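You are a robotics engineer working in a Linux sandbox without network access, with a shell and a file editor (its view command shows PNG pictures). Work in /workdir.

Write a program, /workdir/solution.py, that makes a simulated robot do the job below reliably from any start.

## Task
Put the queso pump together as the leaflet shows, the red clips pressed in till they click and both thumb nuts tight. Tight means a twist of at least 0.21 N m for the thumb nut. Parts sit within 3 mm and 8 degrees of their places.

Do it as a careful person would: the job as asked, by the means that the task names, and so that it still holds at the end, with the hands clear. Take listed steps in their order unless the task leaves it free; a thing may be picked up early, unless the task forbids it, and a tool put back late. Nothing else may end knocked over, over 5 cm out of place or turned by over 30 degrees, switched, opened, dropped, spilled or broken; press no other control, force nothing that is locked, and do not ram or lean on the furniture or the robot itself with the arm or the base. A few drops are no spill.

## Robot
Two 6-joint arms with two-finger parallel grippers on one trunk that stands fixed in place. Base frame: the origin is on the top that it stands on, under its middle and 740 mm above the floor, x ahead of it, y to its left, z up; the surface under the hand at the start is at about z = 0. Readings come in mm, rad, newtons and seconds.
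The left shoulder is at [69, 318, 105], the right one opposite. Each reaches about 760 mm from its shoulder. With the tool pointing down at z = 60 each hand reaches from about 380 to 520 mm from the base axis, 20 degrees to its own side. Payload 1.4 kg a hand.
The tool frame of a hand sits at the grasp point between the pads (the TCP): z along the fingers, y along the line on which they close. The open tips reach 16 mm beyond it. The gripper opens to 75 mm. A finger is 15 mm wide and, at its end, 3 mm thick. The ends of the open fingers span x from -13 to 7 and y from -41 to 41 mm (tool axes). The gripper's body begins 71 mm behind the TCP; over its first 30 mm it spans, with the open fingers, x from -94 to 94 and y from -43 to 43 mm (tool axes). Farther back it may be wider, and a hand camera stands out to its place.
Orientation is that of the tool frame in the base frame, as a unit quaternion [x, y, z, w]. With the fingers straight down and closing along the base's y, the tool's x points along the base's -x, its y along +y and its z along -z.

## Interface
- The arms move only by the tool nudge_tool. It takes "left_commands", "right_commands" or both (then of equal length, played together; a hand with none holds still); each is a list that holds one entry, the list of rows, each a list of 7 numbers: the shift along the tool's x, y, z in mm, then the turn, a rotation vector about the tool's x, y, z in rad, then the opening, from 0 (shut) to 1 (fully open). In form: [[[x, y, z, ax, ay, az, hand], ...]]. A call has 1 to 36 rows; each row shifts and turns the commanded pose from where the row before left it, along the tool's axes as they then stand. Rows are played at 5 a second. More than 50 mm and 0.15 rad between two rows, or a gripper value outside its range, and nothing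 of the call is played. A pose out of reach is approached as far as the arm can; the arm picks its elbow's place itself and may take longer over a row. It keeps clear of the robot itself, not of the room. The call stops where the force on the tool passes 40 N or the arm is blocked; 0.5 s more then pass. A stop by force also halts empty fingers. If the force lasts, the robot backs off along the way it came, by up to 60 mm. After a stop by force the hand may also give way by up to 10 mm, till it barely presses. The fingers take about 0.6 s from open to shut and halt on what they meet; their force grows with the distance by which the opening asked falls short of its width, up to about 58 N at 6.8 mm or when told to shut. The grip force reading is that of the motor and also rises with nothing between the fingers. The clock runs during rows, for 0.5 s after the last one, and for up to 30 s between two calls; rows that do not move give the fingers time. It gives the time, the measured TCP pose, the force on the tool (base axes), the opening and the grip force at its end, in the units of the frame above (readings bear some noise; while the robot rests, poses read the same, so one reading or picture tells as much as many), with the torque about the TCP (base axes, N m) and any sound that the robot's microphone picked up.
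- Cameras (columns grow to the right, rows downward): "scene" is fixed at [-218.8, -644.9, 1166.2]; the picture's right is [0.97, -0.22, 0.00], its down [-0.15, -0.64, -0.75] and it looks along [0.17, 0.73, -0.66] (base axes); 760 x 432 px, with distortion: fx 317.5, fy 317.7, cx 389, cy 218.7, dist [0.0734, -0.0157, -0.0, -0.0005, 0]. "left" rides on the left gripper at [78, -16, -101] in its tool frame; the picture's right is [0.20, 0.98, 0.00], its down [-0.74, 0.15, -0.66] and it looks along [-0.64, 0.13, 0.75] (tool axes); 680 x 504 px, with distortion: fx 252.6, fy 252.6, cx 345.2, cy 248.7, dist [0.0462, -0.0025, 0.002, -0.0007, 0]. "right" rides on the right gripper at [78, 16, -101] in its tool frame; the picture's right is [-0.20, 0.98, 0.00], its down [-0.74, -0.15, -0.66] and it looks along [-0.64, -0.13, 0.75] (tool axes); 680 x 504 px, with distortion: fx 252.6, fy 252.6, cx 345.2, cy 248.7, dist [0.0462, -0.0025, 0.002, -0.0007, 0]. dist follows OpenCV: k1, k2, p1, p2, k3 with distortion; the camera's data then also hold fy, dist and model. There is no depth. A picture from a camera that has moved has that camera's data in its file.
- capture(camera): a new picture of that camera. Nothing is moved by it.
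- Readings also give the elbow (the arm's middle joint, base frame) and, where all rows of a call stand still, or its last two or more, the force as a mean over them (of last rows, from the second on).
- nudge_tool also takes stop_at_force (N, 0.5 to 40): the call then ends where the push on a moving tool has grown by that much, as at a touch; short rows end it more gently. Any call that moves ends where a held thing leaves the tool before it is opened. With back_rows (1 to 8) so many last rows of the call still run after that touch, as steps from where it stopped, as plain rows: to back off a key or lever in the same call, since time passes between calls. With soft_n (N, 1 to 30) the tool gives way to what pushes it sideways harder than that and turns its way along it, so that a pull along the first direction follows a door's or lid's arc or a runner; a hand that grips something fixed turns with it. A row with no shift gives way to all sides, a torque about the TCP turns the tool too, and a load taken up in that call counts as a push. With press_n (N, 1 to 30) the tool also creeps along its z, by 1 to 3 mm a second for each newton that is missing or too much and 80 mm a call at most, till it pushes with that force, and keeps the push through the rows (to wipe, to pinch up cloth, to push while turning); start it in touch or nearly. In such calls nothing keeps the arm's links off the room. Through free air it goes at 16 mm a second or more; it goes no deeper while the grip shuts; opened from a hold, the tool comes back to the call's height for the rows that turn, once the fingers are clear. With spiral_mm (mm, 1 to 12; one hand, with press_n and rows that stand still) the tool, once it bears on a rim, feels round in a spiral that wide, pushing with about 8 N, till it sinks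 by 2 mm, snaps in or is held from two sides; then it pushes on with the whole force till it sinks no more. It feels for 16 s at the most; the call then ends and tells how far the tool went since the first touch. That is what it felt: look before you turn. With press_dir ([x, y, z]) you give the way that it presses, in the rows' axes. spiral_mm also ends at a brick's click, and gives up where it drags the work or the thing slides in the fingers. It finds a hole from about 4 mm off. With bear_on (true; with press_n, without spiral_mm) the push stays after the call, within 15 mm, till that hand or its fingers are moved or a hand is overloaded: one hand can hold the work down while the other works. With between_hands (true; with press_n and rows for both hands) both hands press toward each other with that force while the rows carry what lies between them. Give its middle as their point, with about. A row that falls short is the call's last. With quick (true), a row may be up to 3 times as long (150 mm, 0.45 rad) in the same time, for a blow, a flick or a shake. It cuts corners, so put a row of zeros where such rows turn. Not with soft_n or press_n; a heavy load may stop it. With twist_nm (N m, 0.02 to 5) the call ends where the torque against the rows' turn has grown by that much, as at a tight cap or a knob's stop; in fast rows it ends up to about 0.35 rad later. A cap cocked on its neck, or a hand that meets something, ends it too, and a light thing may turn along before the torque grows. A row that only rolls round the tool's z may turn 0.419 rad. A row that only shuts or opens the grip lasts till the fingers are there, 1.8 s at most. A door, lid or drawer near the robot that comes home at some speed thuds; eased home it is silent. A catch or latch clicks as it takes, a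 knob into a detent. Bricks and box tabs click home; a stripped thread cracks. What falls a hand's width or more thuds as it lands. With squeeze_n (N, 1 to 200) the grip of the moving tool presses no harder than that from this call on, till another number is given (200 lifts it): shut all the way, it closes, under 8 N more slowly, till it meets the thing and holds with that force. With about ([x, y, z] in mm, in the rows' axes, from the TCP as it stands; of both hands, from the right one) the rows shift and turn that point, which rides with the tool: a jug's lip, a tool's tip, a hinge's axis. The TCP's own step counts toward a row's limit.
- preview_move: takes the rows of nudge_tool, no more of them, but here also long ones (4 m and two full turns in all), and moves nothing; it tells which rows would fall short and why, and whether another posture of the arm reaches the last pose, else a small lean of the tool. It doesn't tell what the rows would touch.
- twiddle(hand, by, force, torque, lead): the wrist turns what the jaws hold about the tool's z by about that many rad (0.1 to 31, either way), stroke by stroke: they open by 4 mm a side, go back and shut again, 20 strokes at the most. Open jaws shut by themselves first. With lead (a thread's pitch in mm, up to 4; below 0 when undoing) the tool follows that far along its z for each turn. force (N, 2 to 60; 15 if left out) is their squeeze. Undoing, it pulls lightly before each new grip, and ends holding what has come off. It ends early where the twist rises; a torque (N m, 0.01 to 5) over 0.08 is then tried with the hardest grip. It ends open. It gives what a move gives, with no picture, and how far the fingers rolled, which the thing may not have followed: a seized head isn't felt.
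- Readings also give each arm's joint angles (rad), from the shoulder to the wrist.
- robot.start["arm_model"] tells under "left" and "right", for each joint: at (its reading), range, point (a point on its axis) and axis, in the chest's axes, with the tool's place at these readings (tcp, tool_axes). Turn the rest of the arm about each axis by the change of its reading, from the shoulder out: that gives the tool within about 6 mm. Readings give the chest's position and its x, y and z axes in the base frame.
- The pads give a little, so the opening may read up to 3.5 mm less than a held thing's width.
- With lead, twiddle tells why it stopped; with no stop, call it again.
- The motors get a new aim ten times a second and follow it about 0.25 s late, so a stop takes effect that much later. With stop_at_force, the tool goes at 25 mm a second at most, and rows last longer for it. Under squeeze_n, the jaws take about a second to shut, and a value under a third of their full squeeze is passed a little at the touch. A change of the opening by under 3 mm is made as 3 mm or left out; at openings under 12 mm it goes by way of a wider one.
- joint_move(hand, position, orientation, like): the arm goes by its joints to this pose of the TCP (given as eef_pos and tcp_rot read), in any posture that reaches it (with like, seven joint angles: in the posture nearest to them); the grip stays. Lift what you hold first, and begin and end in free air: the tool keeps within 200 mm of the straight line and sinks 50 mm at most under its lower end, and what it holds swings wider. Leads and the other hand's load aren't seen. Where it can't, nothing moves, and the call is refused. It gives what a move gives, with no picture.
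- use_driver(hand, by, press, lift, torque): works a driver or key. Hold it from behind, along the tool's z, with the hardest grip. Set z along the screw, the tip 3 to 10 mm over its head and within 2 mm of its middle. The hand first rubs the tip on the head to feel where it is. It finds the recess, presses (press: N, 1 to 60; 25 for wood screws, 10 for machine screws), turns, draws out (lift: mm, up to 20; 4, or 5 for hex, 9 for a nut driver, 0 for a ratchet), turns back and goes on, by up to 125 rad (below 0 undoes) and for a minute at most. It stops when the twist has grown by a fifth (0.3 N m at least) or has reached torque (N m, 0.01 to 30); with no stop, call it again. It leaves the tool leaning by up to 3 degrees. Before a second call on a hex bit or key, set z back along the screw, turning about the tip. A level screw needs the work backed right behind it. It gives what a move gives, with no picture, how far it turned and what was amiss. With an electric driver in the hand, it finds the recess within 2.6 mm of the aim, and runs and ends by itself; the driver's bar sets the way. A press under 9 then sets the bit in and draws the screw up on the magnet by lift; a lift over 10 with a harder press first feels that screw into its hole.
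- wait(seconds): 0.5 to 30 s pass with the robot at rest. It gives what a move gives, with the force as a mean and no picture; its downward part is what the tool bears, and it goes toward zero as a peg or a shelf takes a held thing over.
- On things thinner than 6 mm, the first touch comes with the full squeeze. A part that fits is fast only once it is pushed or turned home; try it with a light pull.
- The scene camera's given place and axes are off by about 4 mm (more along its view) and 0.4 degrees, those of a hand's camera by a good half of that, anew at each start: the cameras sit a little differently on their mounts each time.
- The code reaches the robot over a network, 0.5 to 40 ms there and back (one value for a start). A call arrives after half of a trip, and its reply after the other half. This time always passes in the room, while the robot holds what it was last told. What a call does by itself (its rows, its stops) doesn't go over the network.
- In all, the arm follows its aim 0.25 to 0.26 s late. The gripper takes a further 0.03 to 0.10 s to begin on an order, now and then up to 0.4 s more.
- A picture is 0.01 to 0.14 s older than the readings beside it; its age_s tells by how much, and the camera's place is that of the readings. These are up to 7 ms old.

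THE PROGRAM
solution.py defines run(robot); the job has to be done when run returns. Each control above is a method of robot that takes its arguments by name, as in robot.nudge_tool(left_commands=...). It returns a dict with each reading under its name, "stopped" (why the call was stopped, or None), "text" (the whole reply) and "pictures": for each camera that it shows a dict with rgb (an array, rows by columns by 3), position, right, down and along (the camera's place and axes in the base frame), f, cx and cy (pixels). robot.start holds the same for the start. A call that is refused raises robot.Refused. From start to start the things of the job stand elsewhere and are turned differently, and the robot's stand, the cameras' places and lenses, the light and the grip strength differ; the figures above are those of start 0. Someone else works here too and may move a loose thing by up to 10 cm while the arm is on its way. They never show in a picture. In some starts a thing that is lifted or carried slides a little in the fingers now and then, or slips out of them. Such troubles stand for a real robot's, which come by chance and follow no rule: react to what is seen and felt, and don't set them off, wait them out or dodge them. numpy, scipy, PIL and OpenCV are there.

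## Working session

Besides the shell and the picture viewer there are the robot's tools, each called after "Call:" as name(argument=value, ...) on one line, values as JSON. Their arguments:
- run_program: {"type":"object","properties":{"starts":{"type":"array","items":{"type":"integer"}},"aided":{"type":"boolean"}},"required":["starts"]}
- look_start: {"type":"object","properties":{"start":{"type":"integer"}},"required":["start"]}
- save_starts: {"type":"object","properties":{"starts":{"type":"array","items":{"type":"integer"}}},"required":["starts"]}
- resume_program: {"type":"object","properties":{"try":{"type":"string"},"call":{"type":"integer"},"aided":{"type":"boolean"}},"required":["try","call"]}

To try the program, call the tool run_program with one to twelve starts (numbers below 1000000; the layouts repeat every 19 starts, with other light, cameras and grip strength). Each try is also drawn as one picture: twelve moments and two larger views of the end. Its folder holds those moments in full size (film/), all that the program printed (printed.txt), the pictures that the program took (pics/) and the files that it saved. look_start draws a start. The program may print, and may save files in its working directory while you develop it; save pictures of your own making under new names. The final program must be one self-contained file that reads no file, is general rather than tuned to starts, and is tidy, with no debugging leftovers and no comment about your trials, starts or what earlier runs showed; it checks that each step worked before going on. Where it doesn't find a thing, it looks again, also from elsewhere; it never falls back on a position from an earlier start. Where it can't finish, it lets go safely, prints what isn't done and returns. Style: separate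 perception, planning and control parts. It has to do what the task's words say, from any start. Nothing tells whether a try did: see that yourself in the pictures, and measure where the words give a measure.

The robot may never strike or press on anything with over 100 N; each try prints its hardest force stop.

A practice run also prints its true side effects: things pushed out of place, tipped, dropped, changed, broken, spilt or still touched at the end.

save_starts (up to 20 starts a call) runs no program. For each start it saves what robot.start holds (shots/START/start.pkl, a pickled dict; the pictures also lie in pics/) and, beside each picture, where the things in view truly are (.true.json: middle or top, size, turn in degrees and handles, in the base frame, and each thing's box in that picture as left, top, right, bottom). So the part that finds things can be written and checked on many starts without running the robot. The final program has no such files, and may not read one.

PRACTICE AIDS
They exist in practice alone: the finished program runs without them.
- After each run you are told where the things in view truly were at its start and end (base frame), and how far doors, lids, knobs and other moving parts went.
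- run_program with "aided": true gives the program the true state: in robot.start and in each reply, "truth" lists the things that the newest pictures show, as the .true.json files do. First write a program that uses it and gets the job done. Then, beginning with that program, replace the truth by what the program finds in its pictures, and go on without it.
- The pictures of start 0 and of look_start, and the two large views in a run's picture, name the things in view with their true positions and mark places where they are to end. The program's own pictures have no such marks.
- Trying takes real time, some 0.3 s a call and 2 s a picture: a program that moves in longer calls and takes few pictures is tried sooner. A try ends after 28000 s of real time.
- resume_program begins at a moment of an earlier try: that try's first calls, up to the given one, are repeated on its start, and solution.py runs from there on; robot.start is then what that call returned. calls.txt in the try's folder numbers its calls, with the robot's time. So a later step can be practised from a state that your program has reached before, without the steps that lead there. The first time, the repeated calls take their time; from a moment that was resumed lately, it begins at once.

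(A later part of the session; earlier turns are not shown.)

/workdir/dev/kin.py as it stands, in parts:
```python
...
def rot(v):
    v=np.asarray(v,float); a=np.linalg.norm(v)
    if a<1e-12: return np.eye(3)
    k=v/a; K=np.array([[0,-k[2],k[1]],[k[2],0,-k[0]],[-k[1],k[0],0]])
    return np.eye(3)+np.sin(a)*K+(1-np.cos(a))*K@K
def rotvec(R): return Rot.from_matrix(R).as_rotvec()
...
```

Call:
run_program(starts=[11], aided=true)

```text
start 11: the program ran to its end; ended at 22 s after 35 calls; force stops 0; side effects: none; picture: runs/004_start11/film.png
truly, at the start (base frame, mm): pump housing middle [325.0, 350.0, 70.0], turned -90.0 degrees; bronze bush middle [233.0, 473.0, 17.0], turned 44.0 degrees; black rotor middle [311.0, 500.0, 29.0], turned -90.0 degrees; white roller middle [260.0, 673.0, 22.0], turned -122.0 degrees; white roller middle [217.0, 678.0, 22.0], turned -35.0 degrees; white roller middle [148.0, 60.0, 10.0], turned -7.0 degrees; white roller middle [319.0, 35.0, 22.0], turned -98.0 degrees; blue retainer middle [161.0, 570.0, 21.0], turned -165.0 degrees; pump tube middle [421.0, 572.0, 19.0], turned 0.0 degrees; clear cover middle [411.0, 135.0, 35.0], turned -90.0 degrees; red tube clip middle [237.0, 235.0, 18.0], turned 38.0 degrees; red tube clip middle [226.0, 135.0, 29.0], turned -90.0 degrees; thumb nut middle [128.0, 239.0, 9.0], turned 131.0 degrees; thumb nut middle [304.0, 107.0, 21.0], turned -117.0 degrees; brown prep board middle [436.0, 350.0, 6.0], turned -90.0 degrees; queso pump leaflet middle [603.0, 350.0, 145.0], turned -90.0 degrees
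truly, at the end (base frame, mm): pump housing middle [325.0, 350.0, 70.0], turned -90.0 degrees; bronze bush middle [233.0, 473.0, 17.0], turned 44.0 degrees; black rotor middle [311.0, 500.0, 29.0], turned -90.0 degrees; white roller middle [260.0, 673.0, 22.0], turned -122.0 degrees; white roller middle [217.0, 678.0, 22.0], turned -35.0 degrees; white roller middle [148.0, 60.0, 10.0], turned -7.0 degrees; white roller middle [319.0, 35.0, 22.0], turned -98.0 degrees; blue retainer middle [161.0, 570.0, 21.0], turned -165.0 degrees; pump tube middle [421.0, 572.0, 19.0], turned 0.0 degrees; clear cover middle [411.0, 135.0, 35.0], turned -90.0 degrees; red tube clip middle [237.0, 235.0, 18.0], turned 38.0 degrees; red tube clip middle [226.0, 135.0, 29.0], turned -90.0 degrees; thumb nut middle [128.0, 239.0, 9.0], turned 131.0 degrees; thumb nut middle [304.0, 107.0, 21.0], turned -117.0 degrees; brown prep board middle [436.0, 350.0, 6.0], turned -90.0 degrees; loose red shirt middle [272.0, -147.0, 44.0], its own corners (two of the hem, then the upper outer ends) [[177.0, -157.0, 5.0], [282.0, -128.0, 2.0], [192.0, -277.0, 12.0], [202.0, -88.0, 1.0]], the middle of its top edge [383.0, -180.0, 5.0], 12% lying open
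5 0.36] rot [ 0.8 -0.4  0.3] None [2.  0.5 0.6] 74.9 
no [339.76 354.1  150.  ] 0 -10
[{'name': 'pump housing', 'centre': [325.0, 350.0, 70.0], 'size': [172.0, 166.0, 116.0], 'yaw': -90.0, 'tilt': 0, 'foot_top_z': [12.0, 128.0]}, {'name': 'bronze bush', 'centre': [233.0, 473.0, 17.0], 'size': [36.0, 34.0, 9.0], 'yaw': 44.0, 'tilt': 0, 'foot_top_z': [12.0, 21.0]}, {'name': 'black rotor', 'centre': [311.0, 500.0, 29.0], 'size': [58.0, 58.0, 34.0], 'yaw': -90.0, 'tilt': 0, 'foot_top_z': [12.0, 46.0]}, {'name': 'white roller', 'centre': [260.0, 673.0, 22.0], 'size': [19.0, 18.0, 20.0], 'yaw': -122.0, 'tilt': 0, 'foot_top_z': [12.0, 32.0]}, {'name': 'white roller', 'centre': [217.0, 678.0, 22.0], 'size': [19.0, 18.0, 20.0], 'yaw': -35.0, 'tilt': 0, 'foot_top_z': [12.0, 32.0]}, {'name': 'white roller', 'centre': [148.0, 60.0, 10.0], 'size': [19.0, 18.0, 20.0], 'yaw': -7.0, 'tilt': 0, 'foot_top_z': [0.0, 20.0]}, {'name': 'white roller', 'centre': [319.0, 35.0, 22.0], 'size': [19.0, 18.0, 20.0], 'yaw': -98.0, 'tilt': 0, 'foot_top_z': [12.0, 32.0]}, {'name': 'blue retainer', 'centre': [161.0, 570.0, 21.0], 'size': [45.0, 45.0, 20.0], 'yaw': -165.0, 'tilt': 28, 'foot_top_z': [-1.0, 42.0]}, {'name': 'pump tube', 'centre': [421.0, 572.0, 19.0], 'size': [93.0, 164.0, 14.0], 'yaw': 0.0, 'tilt': 0, 'foot_top_z': [12.0, 26.0]}, {'name': 'clear cover', 'centre': [411.0, 135.0, 35.0], 'size': [172.0, 120.0, 47.0], 'yaw': -90.0, 'tilt': 0, 'foot_top_z': [12.0, 59.0]}, {'name': 'red tube clip', 'centre': [237.0, 235.0, 18.0], 'size': [32.0, 12.0, 33.0], 'yaw': 38.0, 'tilt': 90, 'foot_top_z': [12.0, 24.0]}, {'name': 'red tube clip', 'centre': [226.0, 135.0, 29.0], 'size': [32.0, 12.0, 33.0], 'yaw': -90.0, 'tilt': 0, 'foot_top_z': [12.0, 45.0]}, {'name': 'thumb nut', 'centre': [128.0, 239.0,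 9.0], 'size': [30.0, 30.0, 18.0], 'yaw': 131.0, 'tilt': 0, 'foot_top_z': [0.0, 18.0]}, {'name': 'thumb nut', 'centre': [304.0, 107.0, 21.0], 'size': [30.0, 30.0, 18.0], 'yaw': -117.0, 'tilt': 0, 'foot_top_z': [12.0, 30.0]}, {'name': 'brown prep board', 'centre': [436.0, 350.0, 6.0], 'size': [660.0, 540.0, 12.0], 'yaw': -90.0, 'tilt': 0, 'foot_top_z': [0.0, 12.0]}, {'name': 'loose red shirt', 'centre': [272.0, -147.0, 44.0], 'corners': [[335.0, -72.0, 61.0], [181.0, -76.0, 3.0], [208.0, -295.0, 7.0], [357.0, -249.0, 2.0]], 'top_z': 144.0, 'own_corners': [[177.0, -157.0, 5.0], [282.0, -128.0, 2.0], [192.0, -277.0, 12.0], [202.0, -88.0, 1.0]], 'lies_open': 0.12, 'neck': [383.0, -180.0, 5.0]}]
```

```bash
cd /workdir; grep -v name runs/004_start11/printed.txt | cut -c1-170; cat > dev/mont.py <<'EOF'
import cv2,numpy as np,pickle,sys
def mont(ims,cols,out='/workdir/v.png'):
    h=max(i.shape[0] for i in ims); w=max(i.shape[1] for i in ims)
    ims=[cv2.copyMakeBorder(i,0,h-i.shape[0],0,w-i.shape[1],cv2.BORDER_CONSTANT) for i in ims]
    while len(ims)%cols: ims.append(np.zeros_like(ims[0]))
    cv2.imwrite(out,np.vstack([np.hstack(ims[i:i+cols]) for i in range(0,len(ims),cols)]))
def up(im,f): return cv2.resize(im,None,fx=f,fy=f,interpolation=cv2.INTER_CUBIC)
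def bgr(pic): return np.ascontiguousarray(pic['rgb'][:,:,::-1])
def flip(im): return cv2.rotate(im,cv2.ROTATE_180)
def gam(im,g=0.6): return (255*(im/255.)**g).astype(np.uint8)
def snaps(run,name=None): return [e for e in pickle.load(open(f'/workdir/runs/{run}/log.pkl','rb')) if e['kind']=='snap' and (name is None or e['name']==name)]
EOF
python3 -c "
import sys; sys.path.insert(0,'dev')
from mont import *
S=snaps('004_start11','leaf')
mont([up(flip(bgr(e['pic']))[230:470,220:480],1.8) for e in S],4)
"
```

```text
jmove [380. 295. 150.] err [ 0.6  0.1 -6.7] rot [-0.6  1.1  0.1] None [ 2.2 -0.6  0.2] 74.9 
jmove [400. 350. 200.] err [-0.6  0.3 -0.3] rot [0.2 0.8 0.3] None [ 2.4 -0.2  1.3] 74.9 
no [650.89 510.76 278.62]
no [650.89 405.76 278.62]
no [650.89 304.96 278.62]
no [650.89 199.96 278.62]
goto [593.  200.  199.1] err [-3.49  3.94  4.58] rot [-0.2  0.2 -0.2] None [-7.2  1.5 -3.1] 74.9 
goto [593.  305.  199.1] err [ 3.11 -9.26  7.48] rot [-1.2 -1.2 -0.7] None [ 2.2 -0.8  0.9] 74.9 
goto [593.  405.8 199.1] err [-0.69 -0.56  3.48] rot [ 0.  -0.5  0.8] None [-3.6 -1.  -1.7] 74.9 
goto [593.  510.8 199.1] err [ 1.31 -3.36 11.68] rot [ 0.2 -1.5  0.1] None [-5.6 -4.1 -2.8] 74.9 
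goto [535.1 510.8 119.6] err [ 2.71  0.64 -3.12] rot [-0.2  0.6  0.4] None [4.2 2.3 0.8] 74.9 
goto [535.1 389.  119.6] err [ 0.41  1.54 -5.22] rot [-0.4  1.  -0.7] None [3.  0.9 1.2] 74.9 
goto [535.1 237.8 119.6] err [-2.79  1.44 -5.92] rot [ 0.   0.8 -0.6] None [-0.9  1.1 -0.8] 74.9 
goto [440. 350. 230.] err [ 2.3  0.7 -7.4] rot [0.2 0.7 0.2] None [ 0.4 -0.3 -1.6] 74.9 
jmove [323.  352.7 152.5] err [ 3.28 -2.5   3.06] rot [-0.3 -1.3  0.2] None [-2.6 -0.5 -0.9] 74.9 
jmove [296.8 352.  161.5] err [-0.17  0.1   0.84] rot [0.4 0.6 0.2] None [1.4 0.3 1.5] 74.9 
jmove [259.5 350.6 167.9] err [-1.22  0.8   0.36] rot [-0.1  0.7  0.3] None [ 0.9 -1.3  2. ] 74.9 
jmove [307.8 351.7 153.6] err [-0.87 -0.25  0.58] rot [-0.4 -0.6 -0.4] None [-2.   1.3 -2.7] 74.9 
jmove [309.6 363.3 152.5] err [-1.2   0.31 -0.94] rot [ 0.9  0.  -0.9] None [-0.7  0.  -1.3] 74.9 
jmove [307.4 351.2 162.4] err [4.36 1.02 0.36] rot [-0.4 -0.6 -0. ] None [-0.1  0.1 -1. ] 74.9 
jmove [311.2 352.5 153.6] err [-1.84  2.22  3.58] rot [ 0.6 -0.1  0.6] None [-1.1  0.1 -0.8] 74.9 
jmove [314.9 337.7 152.5] err [ 2.18 -0.45  2.96] rot [-0.4 -1.2  0.9] None [0.1 0.5 0.4] 74.9 
jmove [311.2 347.5 162.4] err [4.   1.15 0.36] rot [ 0.8 -0.4  0.3] None [2.  0.5 0.6] 74.9 
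no [339.76 354.1  150.  ] 0 -10
```

View /workdir/v.png

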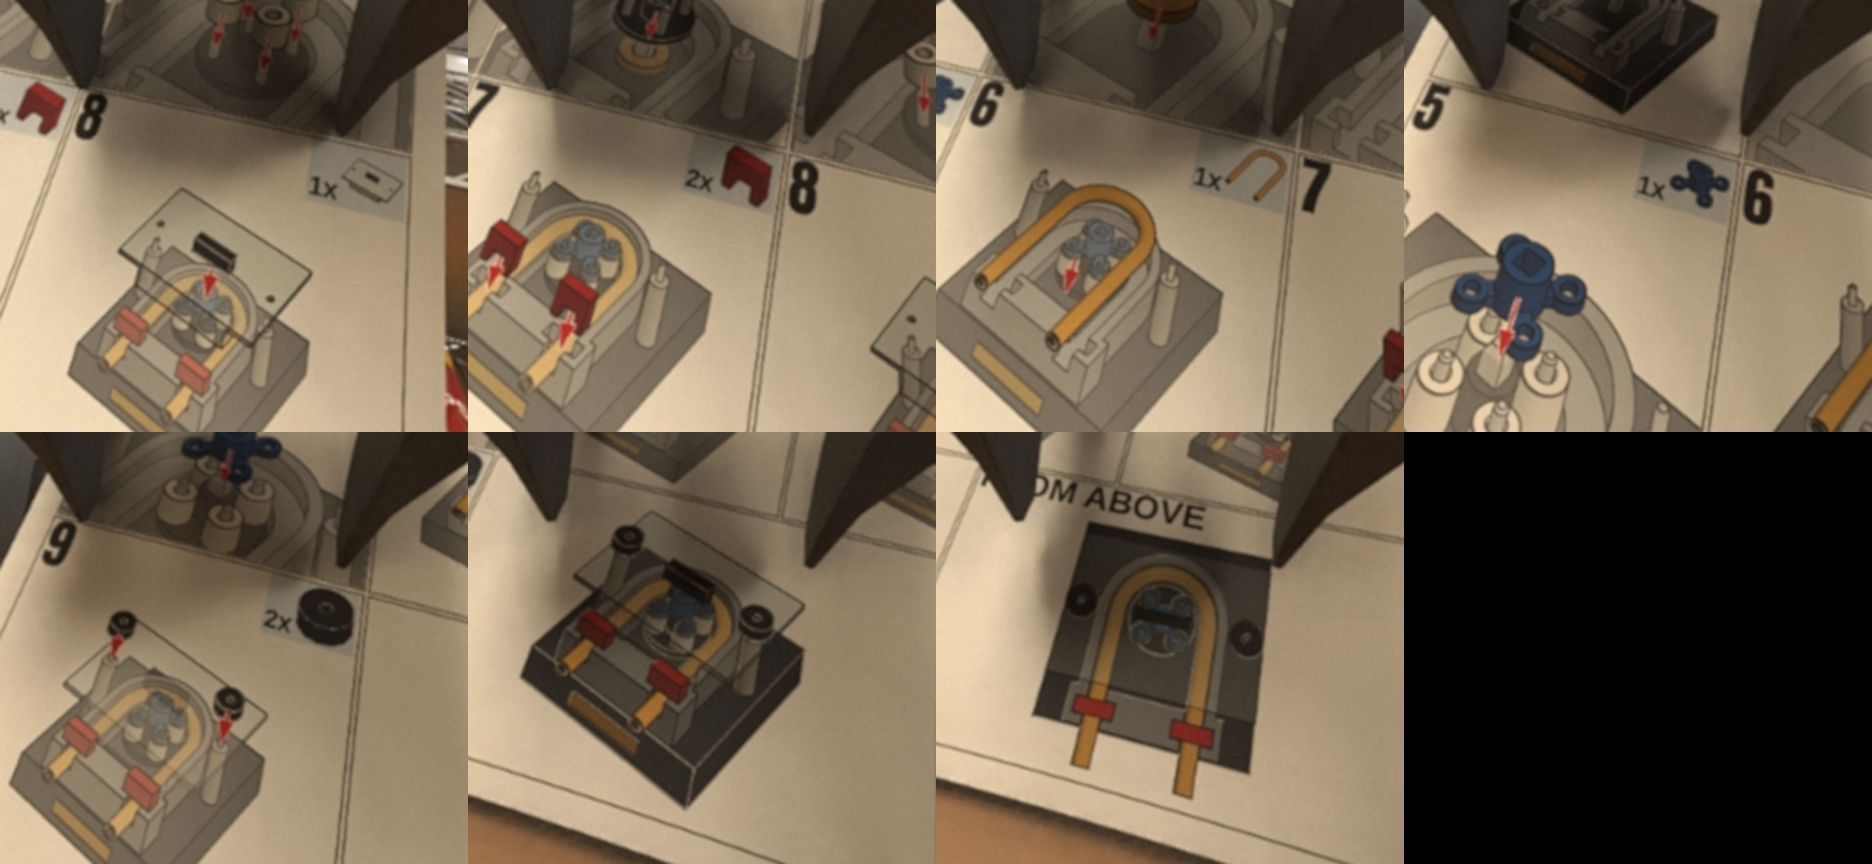

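```bash
cd /workdir; python3 -c "
import sys; sys.path.insert(0,'dev')
from mont import *
S=snaps('004_start11','house')
mont([gam(flip(bgr(S[i]['pic']))[100:,60:620],0.7) for i in (0,2,3,4,5,6,7,8,1)],3)
"
```

```text
(no output)
```

View /workdir/v.png

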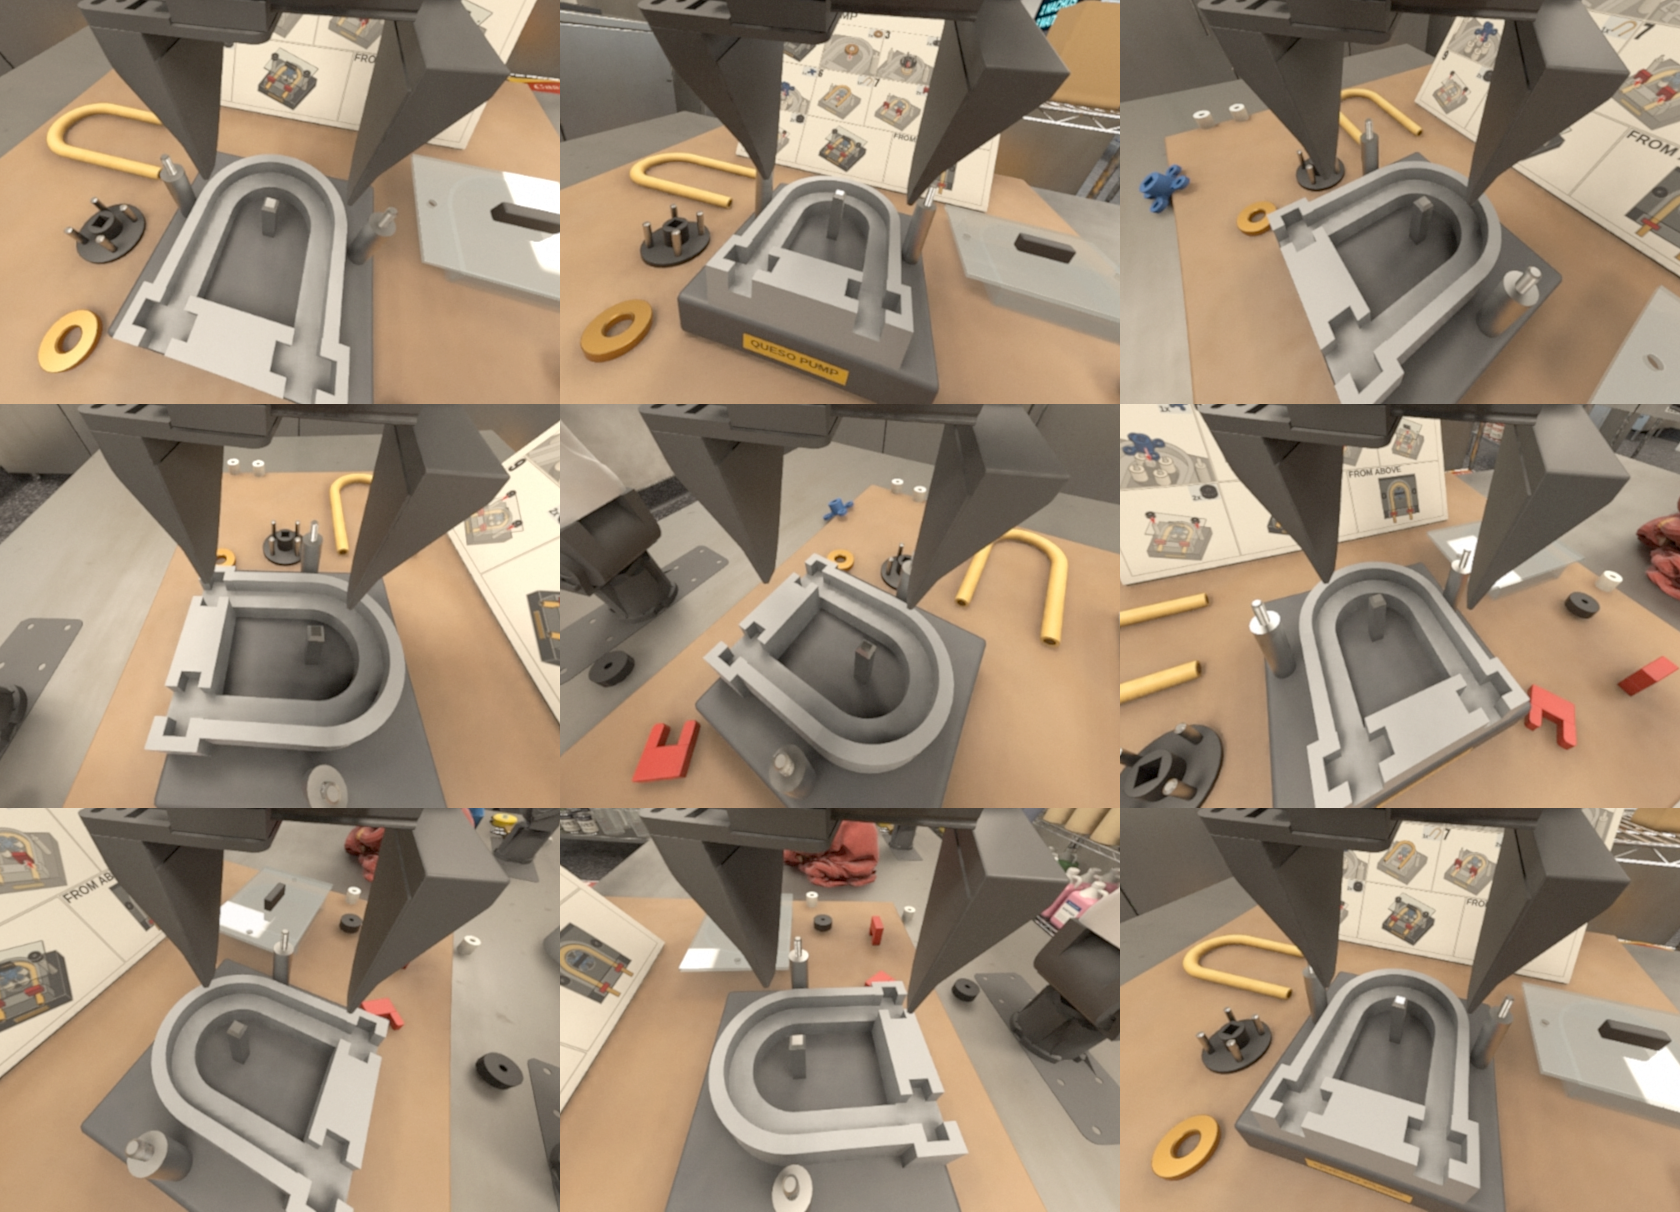

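```bash
cd /workdir; cat >> dev/mont.py <<'EOF'
def zoom(pic,x0,y0,x1,y1,f,g=0.7,grid=20):
    """crop of the 180-degree flipped picture, with ticks in flipped pixel coordinates"""
    im=up(gam(flip(bgr(pic)),g)[y0:y1,x0:x1],f)
    for x in range((x0//grid+1)*grid,x1,grid):
        X=int((x-x0+.5)*f); cv2.line(im,(X,0),(X,8),(0,255,255)); cv2.putText(im,str(x),(X-12,20),0,0.4,(0,255,255))
    for y in range((y0//grid+1)*grid,y1,grid):
        Y=int((y-y0+.5)*f); cv2.line(im,(0,Y),(8,Y),(0,255,255)); cv2.putText(im,str(y),(10,Y+4),0,0.4,(0,255,255))
    return im
EOF
python3 -c "
import sys; sys.path.insert(0,'dev')
from mont import *
S=snaps('004_start11','house')
mont([zoom(S[2]['pic'],165,255,465,504,3.3),zoom(S[8]['pic'],190,220,490,504,3.3)],2)
"
```

```text
(no output)
```

View /workdir/v.png

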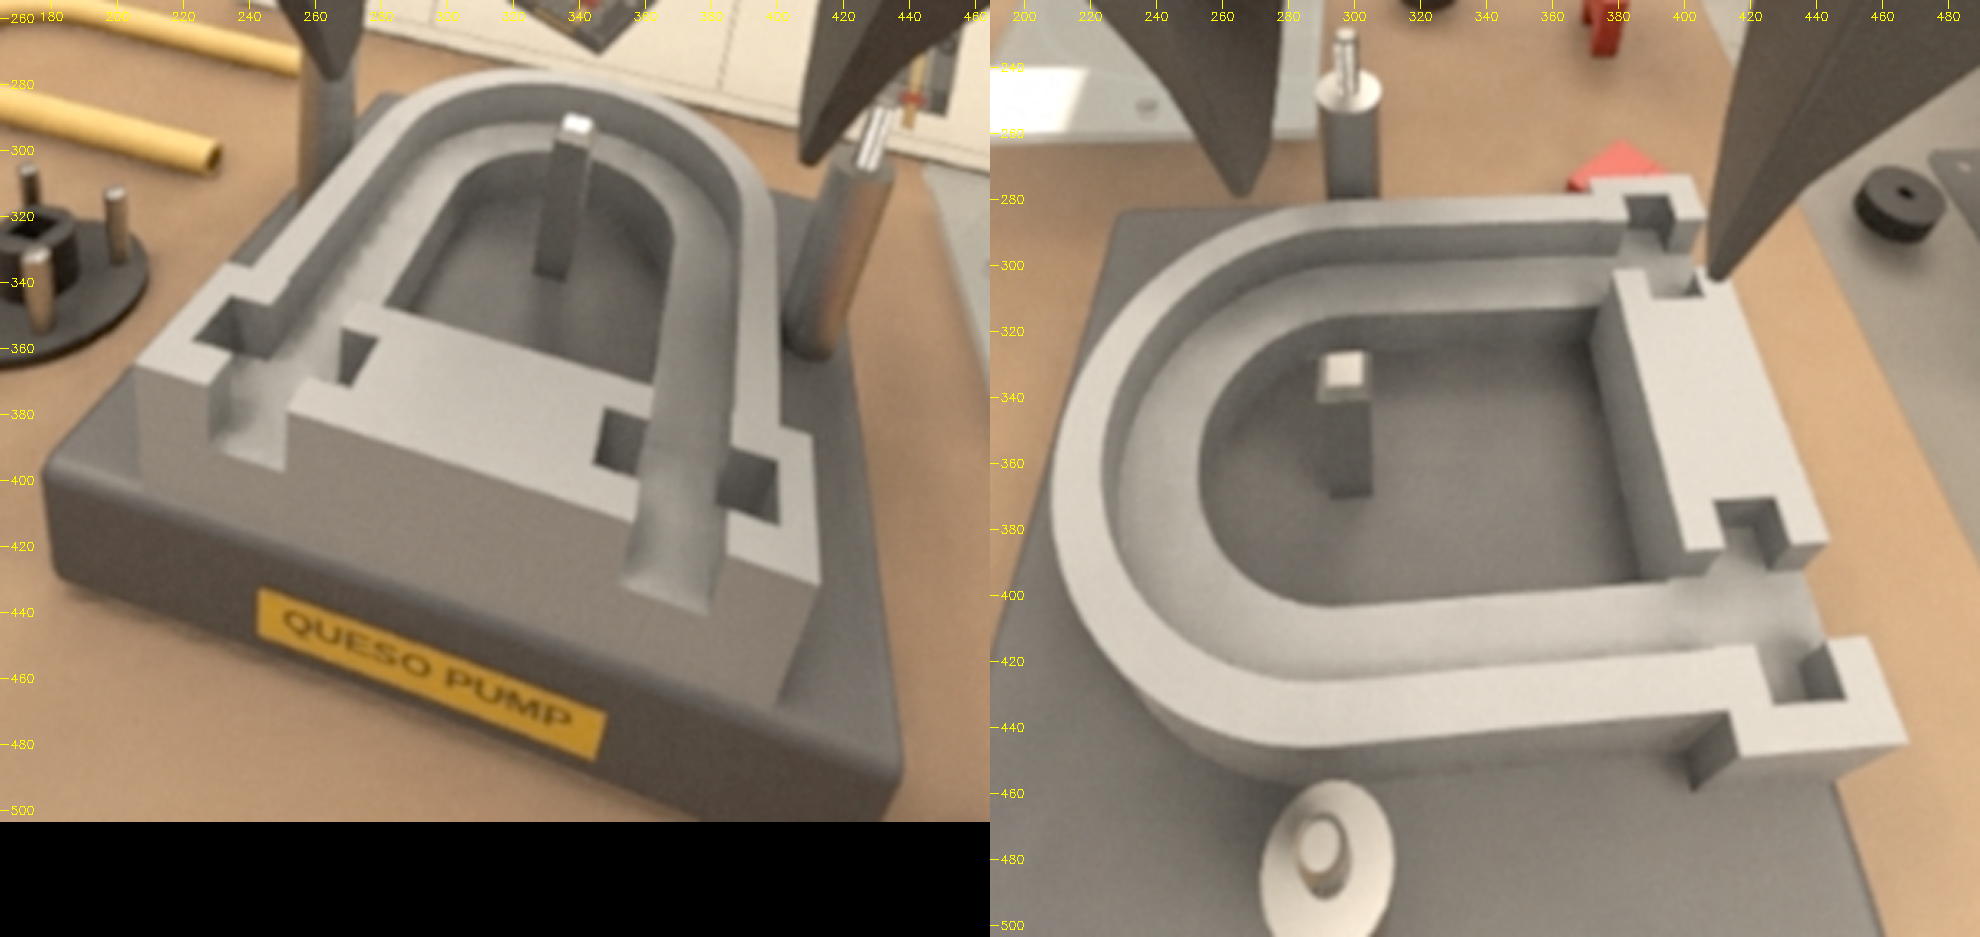

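```bash
cd /workdir; cat > dev/cam.py <<'EOF'
import numpy as np, cv2
from kin import *
class Cam:
    def __init__(s,pic):
        s.f,s.fy,s.cx,s.cy=pic['f'],pic.get('fy',pic['f']),pic['cx'],pic['cy']; s.d=np.array(pic.get('dist',[0]*5),float)
        M=np.array([pic['right'],pic['down'],pic['along']],float).T; U,_,V=np.linalg.svd(M)
        s.R=U@V; s.p=np.array(pic['position'],float)
    def px(s,X):
        x=X[...,0]/X[...,2]; y=X[...,1]/X[...,2]; r=x*x+y*y; k1,k2,p1,p2,k3=s.d
        g=1+r*(k1+r*(k2+r*k3))
        return np.stack([s.f*(x*g+2*p1*x*y+p2*(r+2*x*x))+s.cx, s.fy*(y*g+p1*(r+2*y*y)+2*p2*x*y)+s.cy],-1)
    def proj(s,P): return s.px((np.asarray(P,float)-s.p)@s.R)
    def ray(s,uv):
        K=np.array([[s.f,0,s.cx],[0,s.fy,s.cy],[0,0,1]])
        n=cv2.undistortPoints(np.asarray(uv,float).reshape(-1,1,2),K,s.d).reshape(-1,2)
        return np.c_[n,np.ones(len(n))]@s.R.T
EOF
cat > dev/ba0.py <<'EOF'
import sys; sys.path.insert(0,'/workdir/dev')
from mont import *; from cam import *
from scipy.optimize import least_squares
np.set_printoptions(precision=2,suppress=True,linewidth=170)
S=snaps('004_start11','house')
A="""uk0,Wk,ht:135,364;uk0,vc1,ht:208,386;uk0,vc0,ht:287,410;uk0,-vc0,ht:633,522;uk0,-vc1,ht:726,553;uk0,-Wk,ht:821,584;uk1,-Wk,ht:811,435;uk1,-Ro,ht:780,426;uk1,Wk,ht:225,262;uk1,vc0,ht:357,300;uk1,-vc0,ht:653,386;us1,vs1,ht:231,295;us0,vs1,ht:192,340;us1,vs0,ht:379,338;us0,vs0,ht:350,388;us1,-vs0,ht:604,406;us0,-vs0,ht:592,463;us1,-vs1,ht:778,460;us0,-vs1,ht:781,526;uk0,vc0,hl:285,471;uk0,-vc0,hl:620,585;uk0,-vc1,hl:708,615;uk0,vc1,hl:212,447;uk0,-Wk,hb:776,704;0,0,hs:577,123;-sh,sh,hf:534,274;-sh,-sh,hf:564,281;up,-vp,116:882,110;up,-vp,hp:868,165;ub0,lw,l1:259,588;ub0,lw,l0:257,633;ub0,-lw,l1:606,714;ub0,-lw,l0:597,761;ub0,86,hb:42,462;ub0,-86,hb:904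,772;ub0,86,0:53,575"""
B="""uk0,Wk,ht:1908,742;uk1,Wk,ht:1742,757;uk1,Ro,ht:1731,711;uk0,vc1,ht:1866,637;us0,vs1,ht:1846,700;us1,vs1,ht:1773,705;us1,vc1,ht:1756,645;uk0,vc0,ht:1829,541;uk1,vc0,ht:1686,550;us0,vs0,ht:1775,496;us1,vs0,ht:1712,499;uk1,-vc0,ht:1613,270;uk0,-Wk,ht:1690,175;uk1,-Wk,ht:1590,178;us0,-vs1,ht:1668,194;us1,-vs1,ht:1623,196;us0,-vs0,ht:1705,296;us1,-vs0,ht:1652,299;0,0,hs:1344,369;sh,sh,hf:1330,498;-sh,sh,hf:1372,497;up,-vp,116:1346,35;up,-vp,hp:1348,91;up,vp,116:1318,845;up,vp,hp:1327,876;ub1,-86,hb:1117,211;uk1,Wk,hb:1693,792"""
P=dict(uk0=-90,uk1=-65,Wk=62,ht=75,vc0=31,vc1=47,Ro=55,us0=-85,us1=-72,vs0=22,vs1=56,hl=60,hb=30,hs=80,sh=5,hf=35,up=0,vp=71,hp=100,ub0=-100,ub1=65,lw=35,l0=8,l1=22)
names=list(P)
views=[]
for txt,i,x0,y0,xo in ((A,2,165,255,0),(B,8,190,220,990)):
    ex=[];uv=[]
    for it in txt.split(';'):
        a,b=it.split(':'); X,Y=eval(b); ex.append(a); uv.append([679-(x0+(X-xo)/3.3-.5),503-(y0+Y/3.3-.5)])
    views.append((Cam(S[i]['pic']),ex,np.array(uv)))
def res(x):
    D=dict(zip(names,x[12:])); out=[]
    for k,(c,ex,uv) in enumerate(views):
        X=np.array([eval(e,{},D) for e in ex],float)+[325-(D['ub0']+D['ub1'])/2,350,12]
        R=rot(x[6*k:6*k+3])@c.R; p=c.p+x[6*k+3:6*k+6]
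        out.append((c.px((X-p)@R)-uv).ravel())
    return np.concatenate(out)
r=least_squares(res,np.r_[np.zeros(12),list(P.values())],loss='soft_l1',f_scale=0.5)
print({n:round(float(v),1) for n,v in zip(names,r.x[12:])}); print(np.degrees(r.x[:3]),r.x[3:6],np.degrees(r.x[6:9]),r.x[9:12]); print(np.std(r.fun),np.abs(r.fun).max())
EOF
python3 dev/ba0.py
```

```text
{'uk0': -95.2, 'uk1': -66.3, 'Wk': 64.3, 'ht': 73.0, 'vc0': 32.8, 'vc1': 48.9, 'Ro': 58.3, 'us0': -87.3, 'us1': -74.2, 'vs0': 23.9, 'vs1': 57.9, 'hl': 56.5, 'hb': 39.9, 'hs': 88.6, 'sh': 4.8, 'hf': 37.8, 'up': -0.2, 'vp': 75.1, 'hp': 97.4, 'ub0': -97.6, 'ub1': 72.8, 'lw': 36.6, 'l0': 9.4, 'l1': 24.2}
[-2.73  3.    2.39] [-0.98 -9.25  5.8 ] [-1.25  2.58  3.19] [-0.14  4.58 -0.18]
0.5539251841698457 4.112527169393701
```

```bash
cd /workdir; cat > dev/ba.py <<'EOF'
"""development: multi-view fit of parametric edge models"""
import sys; sys.path.insert(0,'/workdir/dev')
from mont import *; from cam import *
from scipy.optimize import least_squares
from scipy.ndimage import map_coordinates
np.set_printoptions(precision=2,suppress=True,linewidth=170)
def seg(a,b,n):
    a=np.array(a,float);b=np.array(b,float); t=(np.arange(n)+1)/(n+1)
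    return a+t[:,None]*(b-a), np.tile((b-a)/np.linalg.norm(b-a),(n,1))
def arc(c,r,a0,a1,n):
    t=np.radians(a0+(a1-a0)*(np.arange(n)+.5)/n)
    return np.array(c,float)+r*np.c_[np.cos(t),np.sin(t),0*t], np.c_[-np.sin(t),np.cos(t),0*t]
def limbs(c,r,z0,z1,n,eye):
    d=np.array(eye[:2])-c; L=np.linalg.norm(d); a=np.arctan2(d[1],d[0]); b=np.arccos(min(1,r/L)); out=[]
    for s in (1,-1):
        q=np.array(c)+r*np.array([np.cos(a+s*b),np.sin(a+s*b)]); out.append(seg([*q,z0],[*q,z1],n))
    return out
def cat(L): return np.vstack([l[0] for l in L]),np.vstack([l[1] for l in L])
def visible(P,eye,solid,T=np.r_[0.8:10:0.6,10:130:1.5]):
    d=eye-P; d/=np.linalg.norm(d,axis=1)[:,None]
    Q=P[:,None]+T[None,:,None]*d[:,None]
    return ~solid(Q[...,0],Q[...,1],Q[...,2]).any(1)
def search(img,uv,n,rng,minc=4):
    t=np.arange(-rng-1,rng+1.01,.5); tg=np.c_[-n[:,1],n[:,0]]
    pr=0
    for k in (-1,0,1):
        Q=uv[:,None]+t[None,:,None]*n[:,None]+k*tg[:,None]
        pr=pr+cv2.remap(img,Q[...,0].astype('f4'),Q[...,1].astype('f4'),cv2.INTER_CUBIC)/3
    g=np.linalg.norm(pr[:,2:]-pr[:,:-2],axis=2)/1.73; tt=t[1:-1]
    pk=(g[:,1:-1]>=g[:,:-2])&(g[:,1:-1]>=g[:,2:])&(g[:,1:-1]>minc)
    sc=np.where(pk,g[:,1:-1]**.5*np.exp(-.5*(tt[1:-1]/(rng*.6))**2),0); i=sc.argmax(1)+1; k=np.arange(len(uv))
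    a,b,c=g[k,i-1],g[k,i],g[k,i+1]
    return tt[i]+.25*(a-c)/np.minimum(a-2*b+c,-1e-6), sc.max(1)>0, b
def hand_mask(side='left'):
    m=np.zeros((504,680),np.uint8)
    for poly in ([(276,220),(290,240),(294,360),(440,372),(409,205),(416,196),(565,320),(568,340),(535,440),(500,504),(190,504),(145,390),(160,350)],):
        poly=np.array(poly)
        if side=='left': poly=np.c_[684-poly[:,0],poly[:,1]-2]
        cv2.fillPoly(m,[poly.astype(np.int32)],1)
    return cv2.dilate(m,np.ones((7,7),np.uint8))
class View:
    def __init__(s,pic,R,p,side='left'):
        s.c=Cam(pic); s.img=pic['rgb'].astype('f4'); s.R=R; s.p=p; s.pic=pic; s.mask=hand_mask(side)  # camera pose in model frame
    def pose(s,x): return rot(x[:3])@s.R, s.p+x[3:6]
def fit(views,model,solid,P,fixed=(),rngs=(6,4,3,2,2),prior=None,minc=4):
    for it,rng in enumerate(rngs):
        names=[n for n in P if n not in fixed] if it>0 else []
        for v in views:
            X,T=model(P,v.p); vis=visible(X,v.p,lambda a,b,c:solid(P,a,b,c))&(((X-v.p)@v.R)[:,2]>20)
            uv=v.c.px((X-v.p)@v.R); t=v.c.px((X+.1*T-v.p)@v.R)-uv; t/=np.linalg.norm(t,axis=1)[:,None]+1e-9; n=np.c_[-t[:,1],t[:,0]]
            vis&=(uv[:,0]>5)&(uv[:,0]<674)&(uv[:,1]>5)&(uv[:,1]<498)
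            ii=np.clip(uv,0,[679,503]).astype(int); vis&=v.mask[ii[:,1],ii[:,0]]==0
            d,ok,g=search(v.img,uv,n,rng,minc); v.vis=vis; v.sel=vis&ok; v.n=n[v.sel]; v.uv=(uv+d[:,None]*n)[v.sel]; v.w=np.minimum(1,g[v.sel]/12)
        def rv(v,x,D):
            R,p=v.pose(x); X,_=model(D,p); r=((v.c.px((X[v.sel]-p)@R)-v.uv)*v.n).sum(1)*v.w
            return r if prior is None else np.r_[r,prior(v,R,p)]
        x=np.r_[np.zeros(6*len(views)),[P[n] for n in names]]; nv=6*len(views); x0=x.copy()
        for k in range(6):
            D={**P,**dict(zip(names,x[nv:]))}; H=np.diag(np.r_[np.tile([30]*3+[1e-3]*3,len(views)),[.02]*len(names)]); g=np.zeros(len(x)); rs=[]
            for i,v in enumerate(views):
                xi=x[6*i:6*i+6]; r=rv(v,xi,D); Jm=np.zeros((len(r),len(x)))
                for j in range(6):
                    e=np.zeros(6); e[j]=1e-5 if j<3 else 1e-3; Jm[:,6*i+j]=(rv(v,xi+e,D)-r)/e[j]
                for j,n in enumerate(names): Jm[:,nv+j]=(rv(v,xi,{**D,n:D[n]+1e-3})-r)/1e-3
                w=1/(1+(r/(rng*.2))**2); H+=Jm.T@(Jm*w[:,None]); g+=Jm.T@(w*r); rs.append(r)
            x-=np.linalg.solve(H,g)
        P.update(dict(zip(names,x[nv:])))
        for i,v in enumerate(views): v.R,v.p=v.pose(x[6*i:6*i+6])
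    sd=np.sqrt(np.diag(np.linalg.inv(H)))[nv:]*.3
    print('mad',[round(float(np.median(np.abs(r))),2) for r in rs]); print(', '.join(f'{n}={P[n]:.2f}'+(f'(+-{e:.1f})' if e>.15 else '') for n,e in zip(names,sd)))
def overlay(v,model,P,f=3,pad=8,size=None):
    X,_=model(P,v.p); uv=v.c.px((X-v.p)@v.R)[v.vis]
    x0,y0=np.maximum(uv.min(0)-pad,0).astype(int); x1,y1=(uv.max(0)+pad).astype(int)
    im=gam(bgr(v.pic),.65)[y0:y1,x0:x1]
    if size: f=size/max(im.shape[:2])
    im=up(im,f)
    for a,b in (uv-[x0,y0]+.5)*f-.5: cv2.circle(im,(int(a*16),int(b*16)),16,(0,255,0),-1,cv2.LINE_AA,4)
    return flip(im)
EOF
cat > dev/ba1.py <<'EOF'
from ba import *
P={'uk0': -95.2, 'uk1': -66.3, 'Wk': 64.3, 'ht': 73.0, 'vc0': 32.8, 'vc1': 48.9, 'Ro': 58.3, 'us0': -87.3, 'us1': -74.2, 'vs0': 23.9, 'vs1': 57.9, 'hl': 56.5, 'hb': 39, 'hs': 88.6, 'sh': 4.8, 'up': 0, 'vp': 75.1, 'hp': 97.4, 'ub0': -97.6, 'ub1': 72.8, 'lw': 36.6, 'l0': 9.4, 'l1': 24.2,'Rc':32.8,'Ri':48.9,'rp':8,'rs':3,'hst':116,'Wb':86,'hf':38,'st':3.5,'ush':0,'ul':-97.8}
def model(P,eye):
    globals().update(P); L=[]
    for s in (1,-1):
        top=[(0,Ro),(uk1,Ro),(uk1,Wk),(uk0,Wk),(uk0,vc1),(us0,vc1),(us0,vs1),(us1,vs1),(us1,Ri),(0,Ri)]
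        for (a,b),n in zip(zip(top,top[1:]),(20,2,10,5,3,3,5,3,20)): L.append(seg([a[0],s*a[1],ht],[b[0],s*b[1],ht],n))
        top=[(uk0,0),(uk0,vc0),(us0,vc0),(us0,vs0),(us1,vs0),(us1,vc0),(uk1,vc0),(uk1,0)]
        for (a,b),n in zip(zip(top,top[1:]),(10,3,3,5,3,3,10)): L.append(seg([a[0],s*a[1],ht],[b[0],s*b[1],ht],n))
        L.append(seg([uk1,s*Rc,hl],[0,s*Rc,hl],20)); L.append(seg([uk0,s*vc0,hl],[uk0,s*vc1,hl],5))
        L.append(seg([uk1,s*Ri,hl],[0,s*Ri,hl],8)); L.append(seg([uk1,s*Rc,hf],[0,s*Rc,hf],8))
        L.append(arc([up,s*vp,hp],rp,0,360,20)); L+=limbs([up,s*vp],rp,hb+10,hp,10,eye); L+=limbs([up,s*vp],rs,hp+4,hst,4,eye); L.append(arc([up,s*vp,hst],rs-.5,0,360,8))
        L.append(seg([ub0,s*Wb,hb-1.5],[ub1,s*Wb,hb-1.5],20)); L.append(seg([ul,s*lw,l0],[ul,s*lw,l1],4))
        L.append(seg([uk0,s*Wk,hb],[uk0,s*Wk,ht],6)); L.append(seg([uk1,s*Wk,hb],[uk1,s*Wk,ht],6)); L.append(seg([uk1,s*Wk,hb],[uk0,s*Wk,hb],6)); L.append(seg([uk1,s*Ro,hb],[0,s*Ro,hb],8))
        for t in (1,-1): L.append(seg([ush+t*sh,s*sh,hf+3],[ush+t*sh,s*sh,hs-3],8))
        L.append(seg([ush-sh,s*sh,hf],[ush+sh,s*sh,hf],3)); L.append(seg([ush+s*sh,-sh,hf],[ush+s*sh,sh,hf],3))
        L.append(seg([ush-st,s*st,hs],[ush+st,s*st,hs],3)); L.append(seg([ush+s*st,-st,hs],[ush+s*st,st,hs],3))
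    L+=[arc([0,0,ht],Ro,-90,90,40),arc([0,0,ht],Ri,-90,90,40),arc([0,0,hl],Rc,-90,90,30),arc([0,0,hl],Ri,-90,90,15),seg([ub1,-Wb,hb-1.5],[ub1,Wb,hb-1.5],20),seg([ul,-lw,l0],[ul,lw,l0],12),seg([ul,-lw,l1],[ul,lw,l1],12),seg([uk0,-Wk,hb],[uk0,Wk,hb],12)]
    return cat(L)
def solid(P,u,v,z):
    globals().update(P); v=np.abs(v); r=np.where(u>0,np.hypot(u,v),v); e=.3
    h=np.where((u>ub0+1.5)&(u<ub1-1.5)&(v<Wb-1.5),min(hb,hf),-50.)
    h=np.where((u>uk0+e)&(r<Ro-e)&(r>Rc+e),np.where(r>Ri+e,ht,hl),h)
    blk=(u>uk0+e)&(u<uk1-e)&(v<Wk-e); cut=((v>vc0-e)&(v<vc1+e))|((u>us0-e)&(u<us1+e)&(v>vs0-e)&(v<vs1+e))
    h=np.where(blk,np.where(cut,hl,ht),h); d=np.hypot(u-up,v-vp)
    h=np.where(d<rp-e,np.where(d<rs-e,hst,hp),h); h=np.where(np.maximum(abs(u),v)<sh-e,hs-1.5,h)
    return z<h-.1
if __name__=='__main__':
    S=snaps('004_start11','house'); V=[]
    for e in S:
        c=Cam(e['pic']); best=None
        # coarse start: same tool-frame correction idea, chosen by edge support
        g=cv2.cvtColor(e['pic']['rgb'],cv2.COLOR_RGB2GRAY).astype('f4'); gx=cv2.GaussianBlur(cv2.Sobel(g,-1,1,0),(0,0),1.5); gy=cv2.GaussianBlur(cv2.Sobel(g,-1,0,1),(0,0),1.5)
        p0=c.p-[337.4,350,12]; X,T=model(P,p0); m=visible(X,p0,lambda a,b,c:solid(P,a,b,c))&(abs(X[:,2]-73)<1); X=X[m];T=T[m]
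        R=Rz(np.radians(2.8))@c.R; uv=c.px((X-p0)@R); t=c.px((X+.1*T-p0)@R)-uv; t/=np.linalg.norm(t,axis=1)[:,None]
        for dx in range(-30,31):
            for dy in range(-30,31):
                i=np.clip(uv+[dx,dy],0,[679,503]).astype(int); sc=np.minimum(abs(gx[i[:,1],i[:,0]]*-t[:,1]+gy[i[:,1],i[:,0]]*t[:,0]),60).sum()
                if best is None or sc>best[0]: best=(sc,dx,dy)
        m=uv.mean(0); a,b=c.ray([m,m+best[1:]]); a/=np.linalg.norm(a); b/=np.linalg.norm(b)
        V.append(View(e['pic'],rot(np.cross(b,a))@R,p0))
    fit(V,model,solid,P,fixed=list(P),rngs=(8,8,6,4))
    fit(V,model,solid,P,fixed=('Wb','ht'),rngs=(4,4,3,2,2))
    for v in V: print(np.degrees(rotvec(v.R@v.c.R.T)),v.p+[337.4,350,12]-v.c.p)
    from mont import up
    import ba; ba.up=up
    mont([overlay(V[i],model,P,size=640) for i in (0,2,3,5,6,8)],3)
EOF
cd dev; time python3 ba1.py
```

```text
mad [0.37, 0.3, 0.25, 0.36, 0.37, 0.75, 0.35, 0.39, 0.34]

mad [0.09, 0.1, 0.11, 0.1, 0.11, 0.42, 0.09, 0.09, 0.11]
uk0=-93.22, uk1=-64.60, Wk=62.84, vc0=32.20, vc1=47.74, Ro=56.88, us0=-85.46, us1=-72.45, vs0=23.35, vs1=56.59, hl=56.80, hb=38.83, hs=88.43, sh=5.13, up=0.05, vp=72.88, hp=97.21, ub0=-109.83(+-2.1), ub1=71.86, lw=35.76(+-2.1), l0=10.99(+-2.1), l1=25.64(+-2.1), Rc=32.68, Ri=48.23, rp=8.08, rs=2.59, hst=115.48, hf=39.03, st=3.48, ush=0.00, ul=-96.30(+-2.1)
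[-1.41  2.52  2.89] [ 6.65 -6.25  5.54]
[-1.95  2.75  2.77] [ 4.13 -6.48  4.28]
[-2.78  2.79  2.37] [ 2.99 -8.54  2.32]
[-2.14  2.41  2.98] [ 7.87 -4.28  5.24]
[-1.95  2.37  2.61] [11.52 -2.56  3.68]
[-2.18  4.01  3.24] [ 11.42   3.01 -10.28]
[-1.67  2.95  3.48] [ 0.47 -3.82  2.74]
[-0.89  2.73  3.36] [ 0.47  0.12 -0.49]
[-0.96  2.84  3.07] [ 1.14  1.65 -3.69]
real	0m18.166s
user	0m34.059s
sys	0m0.320s
```

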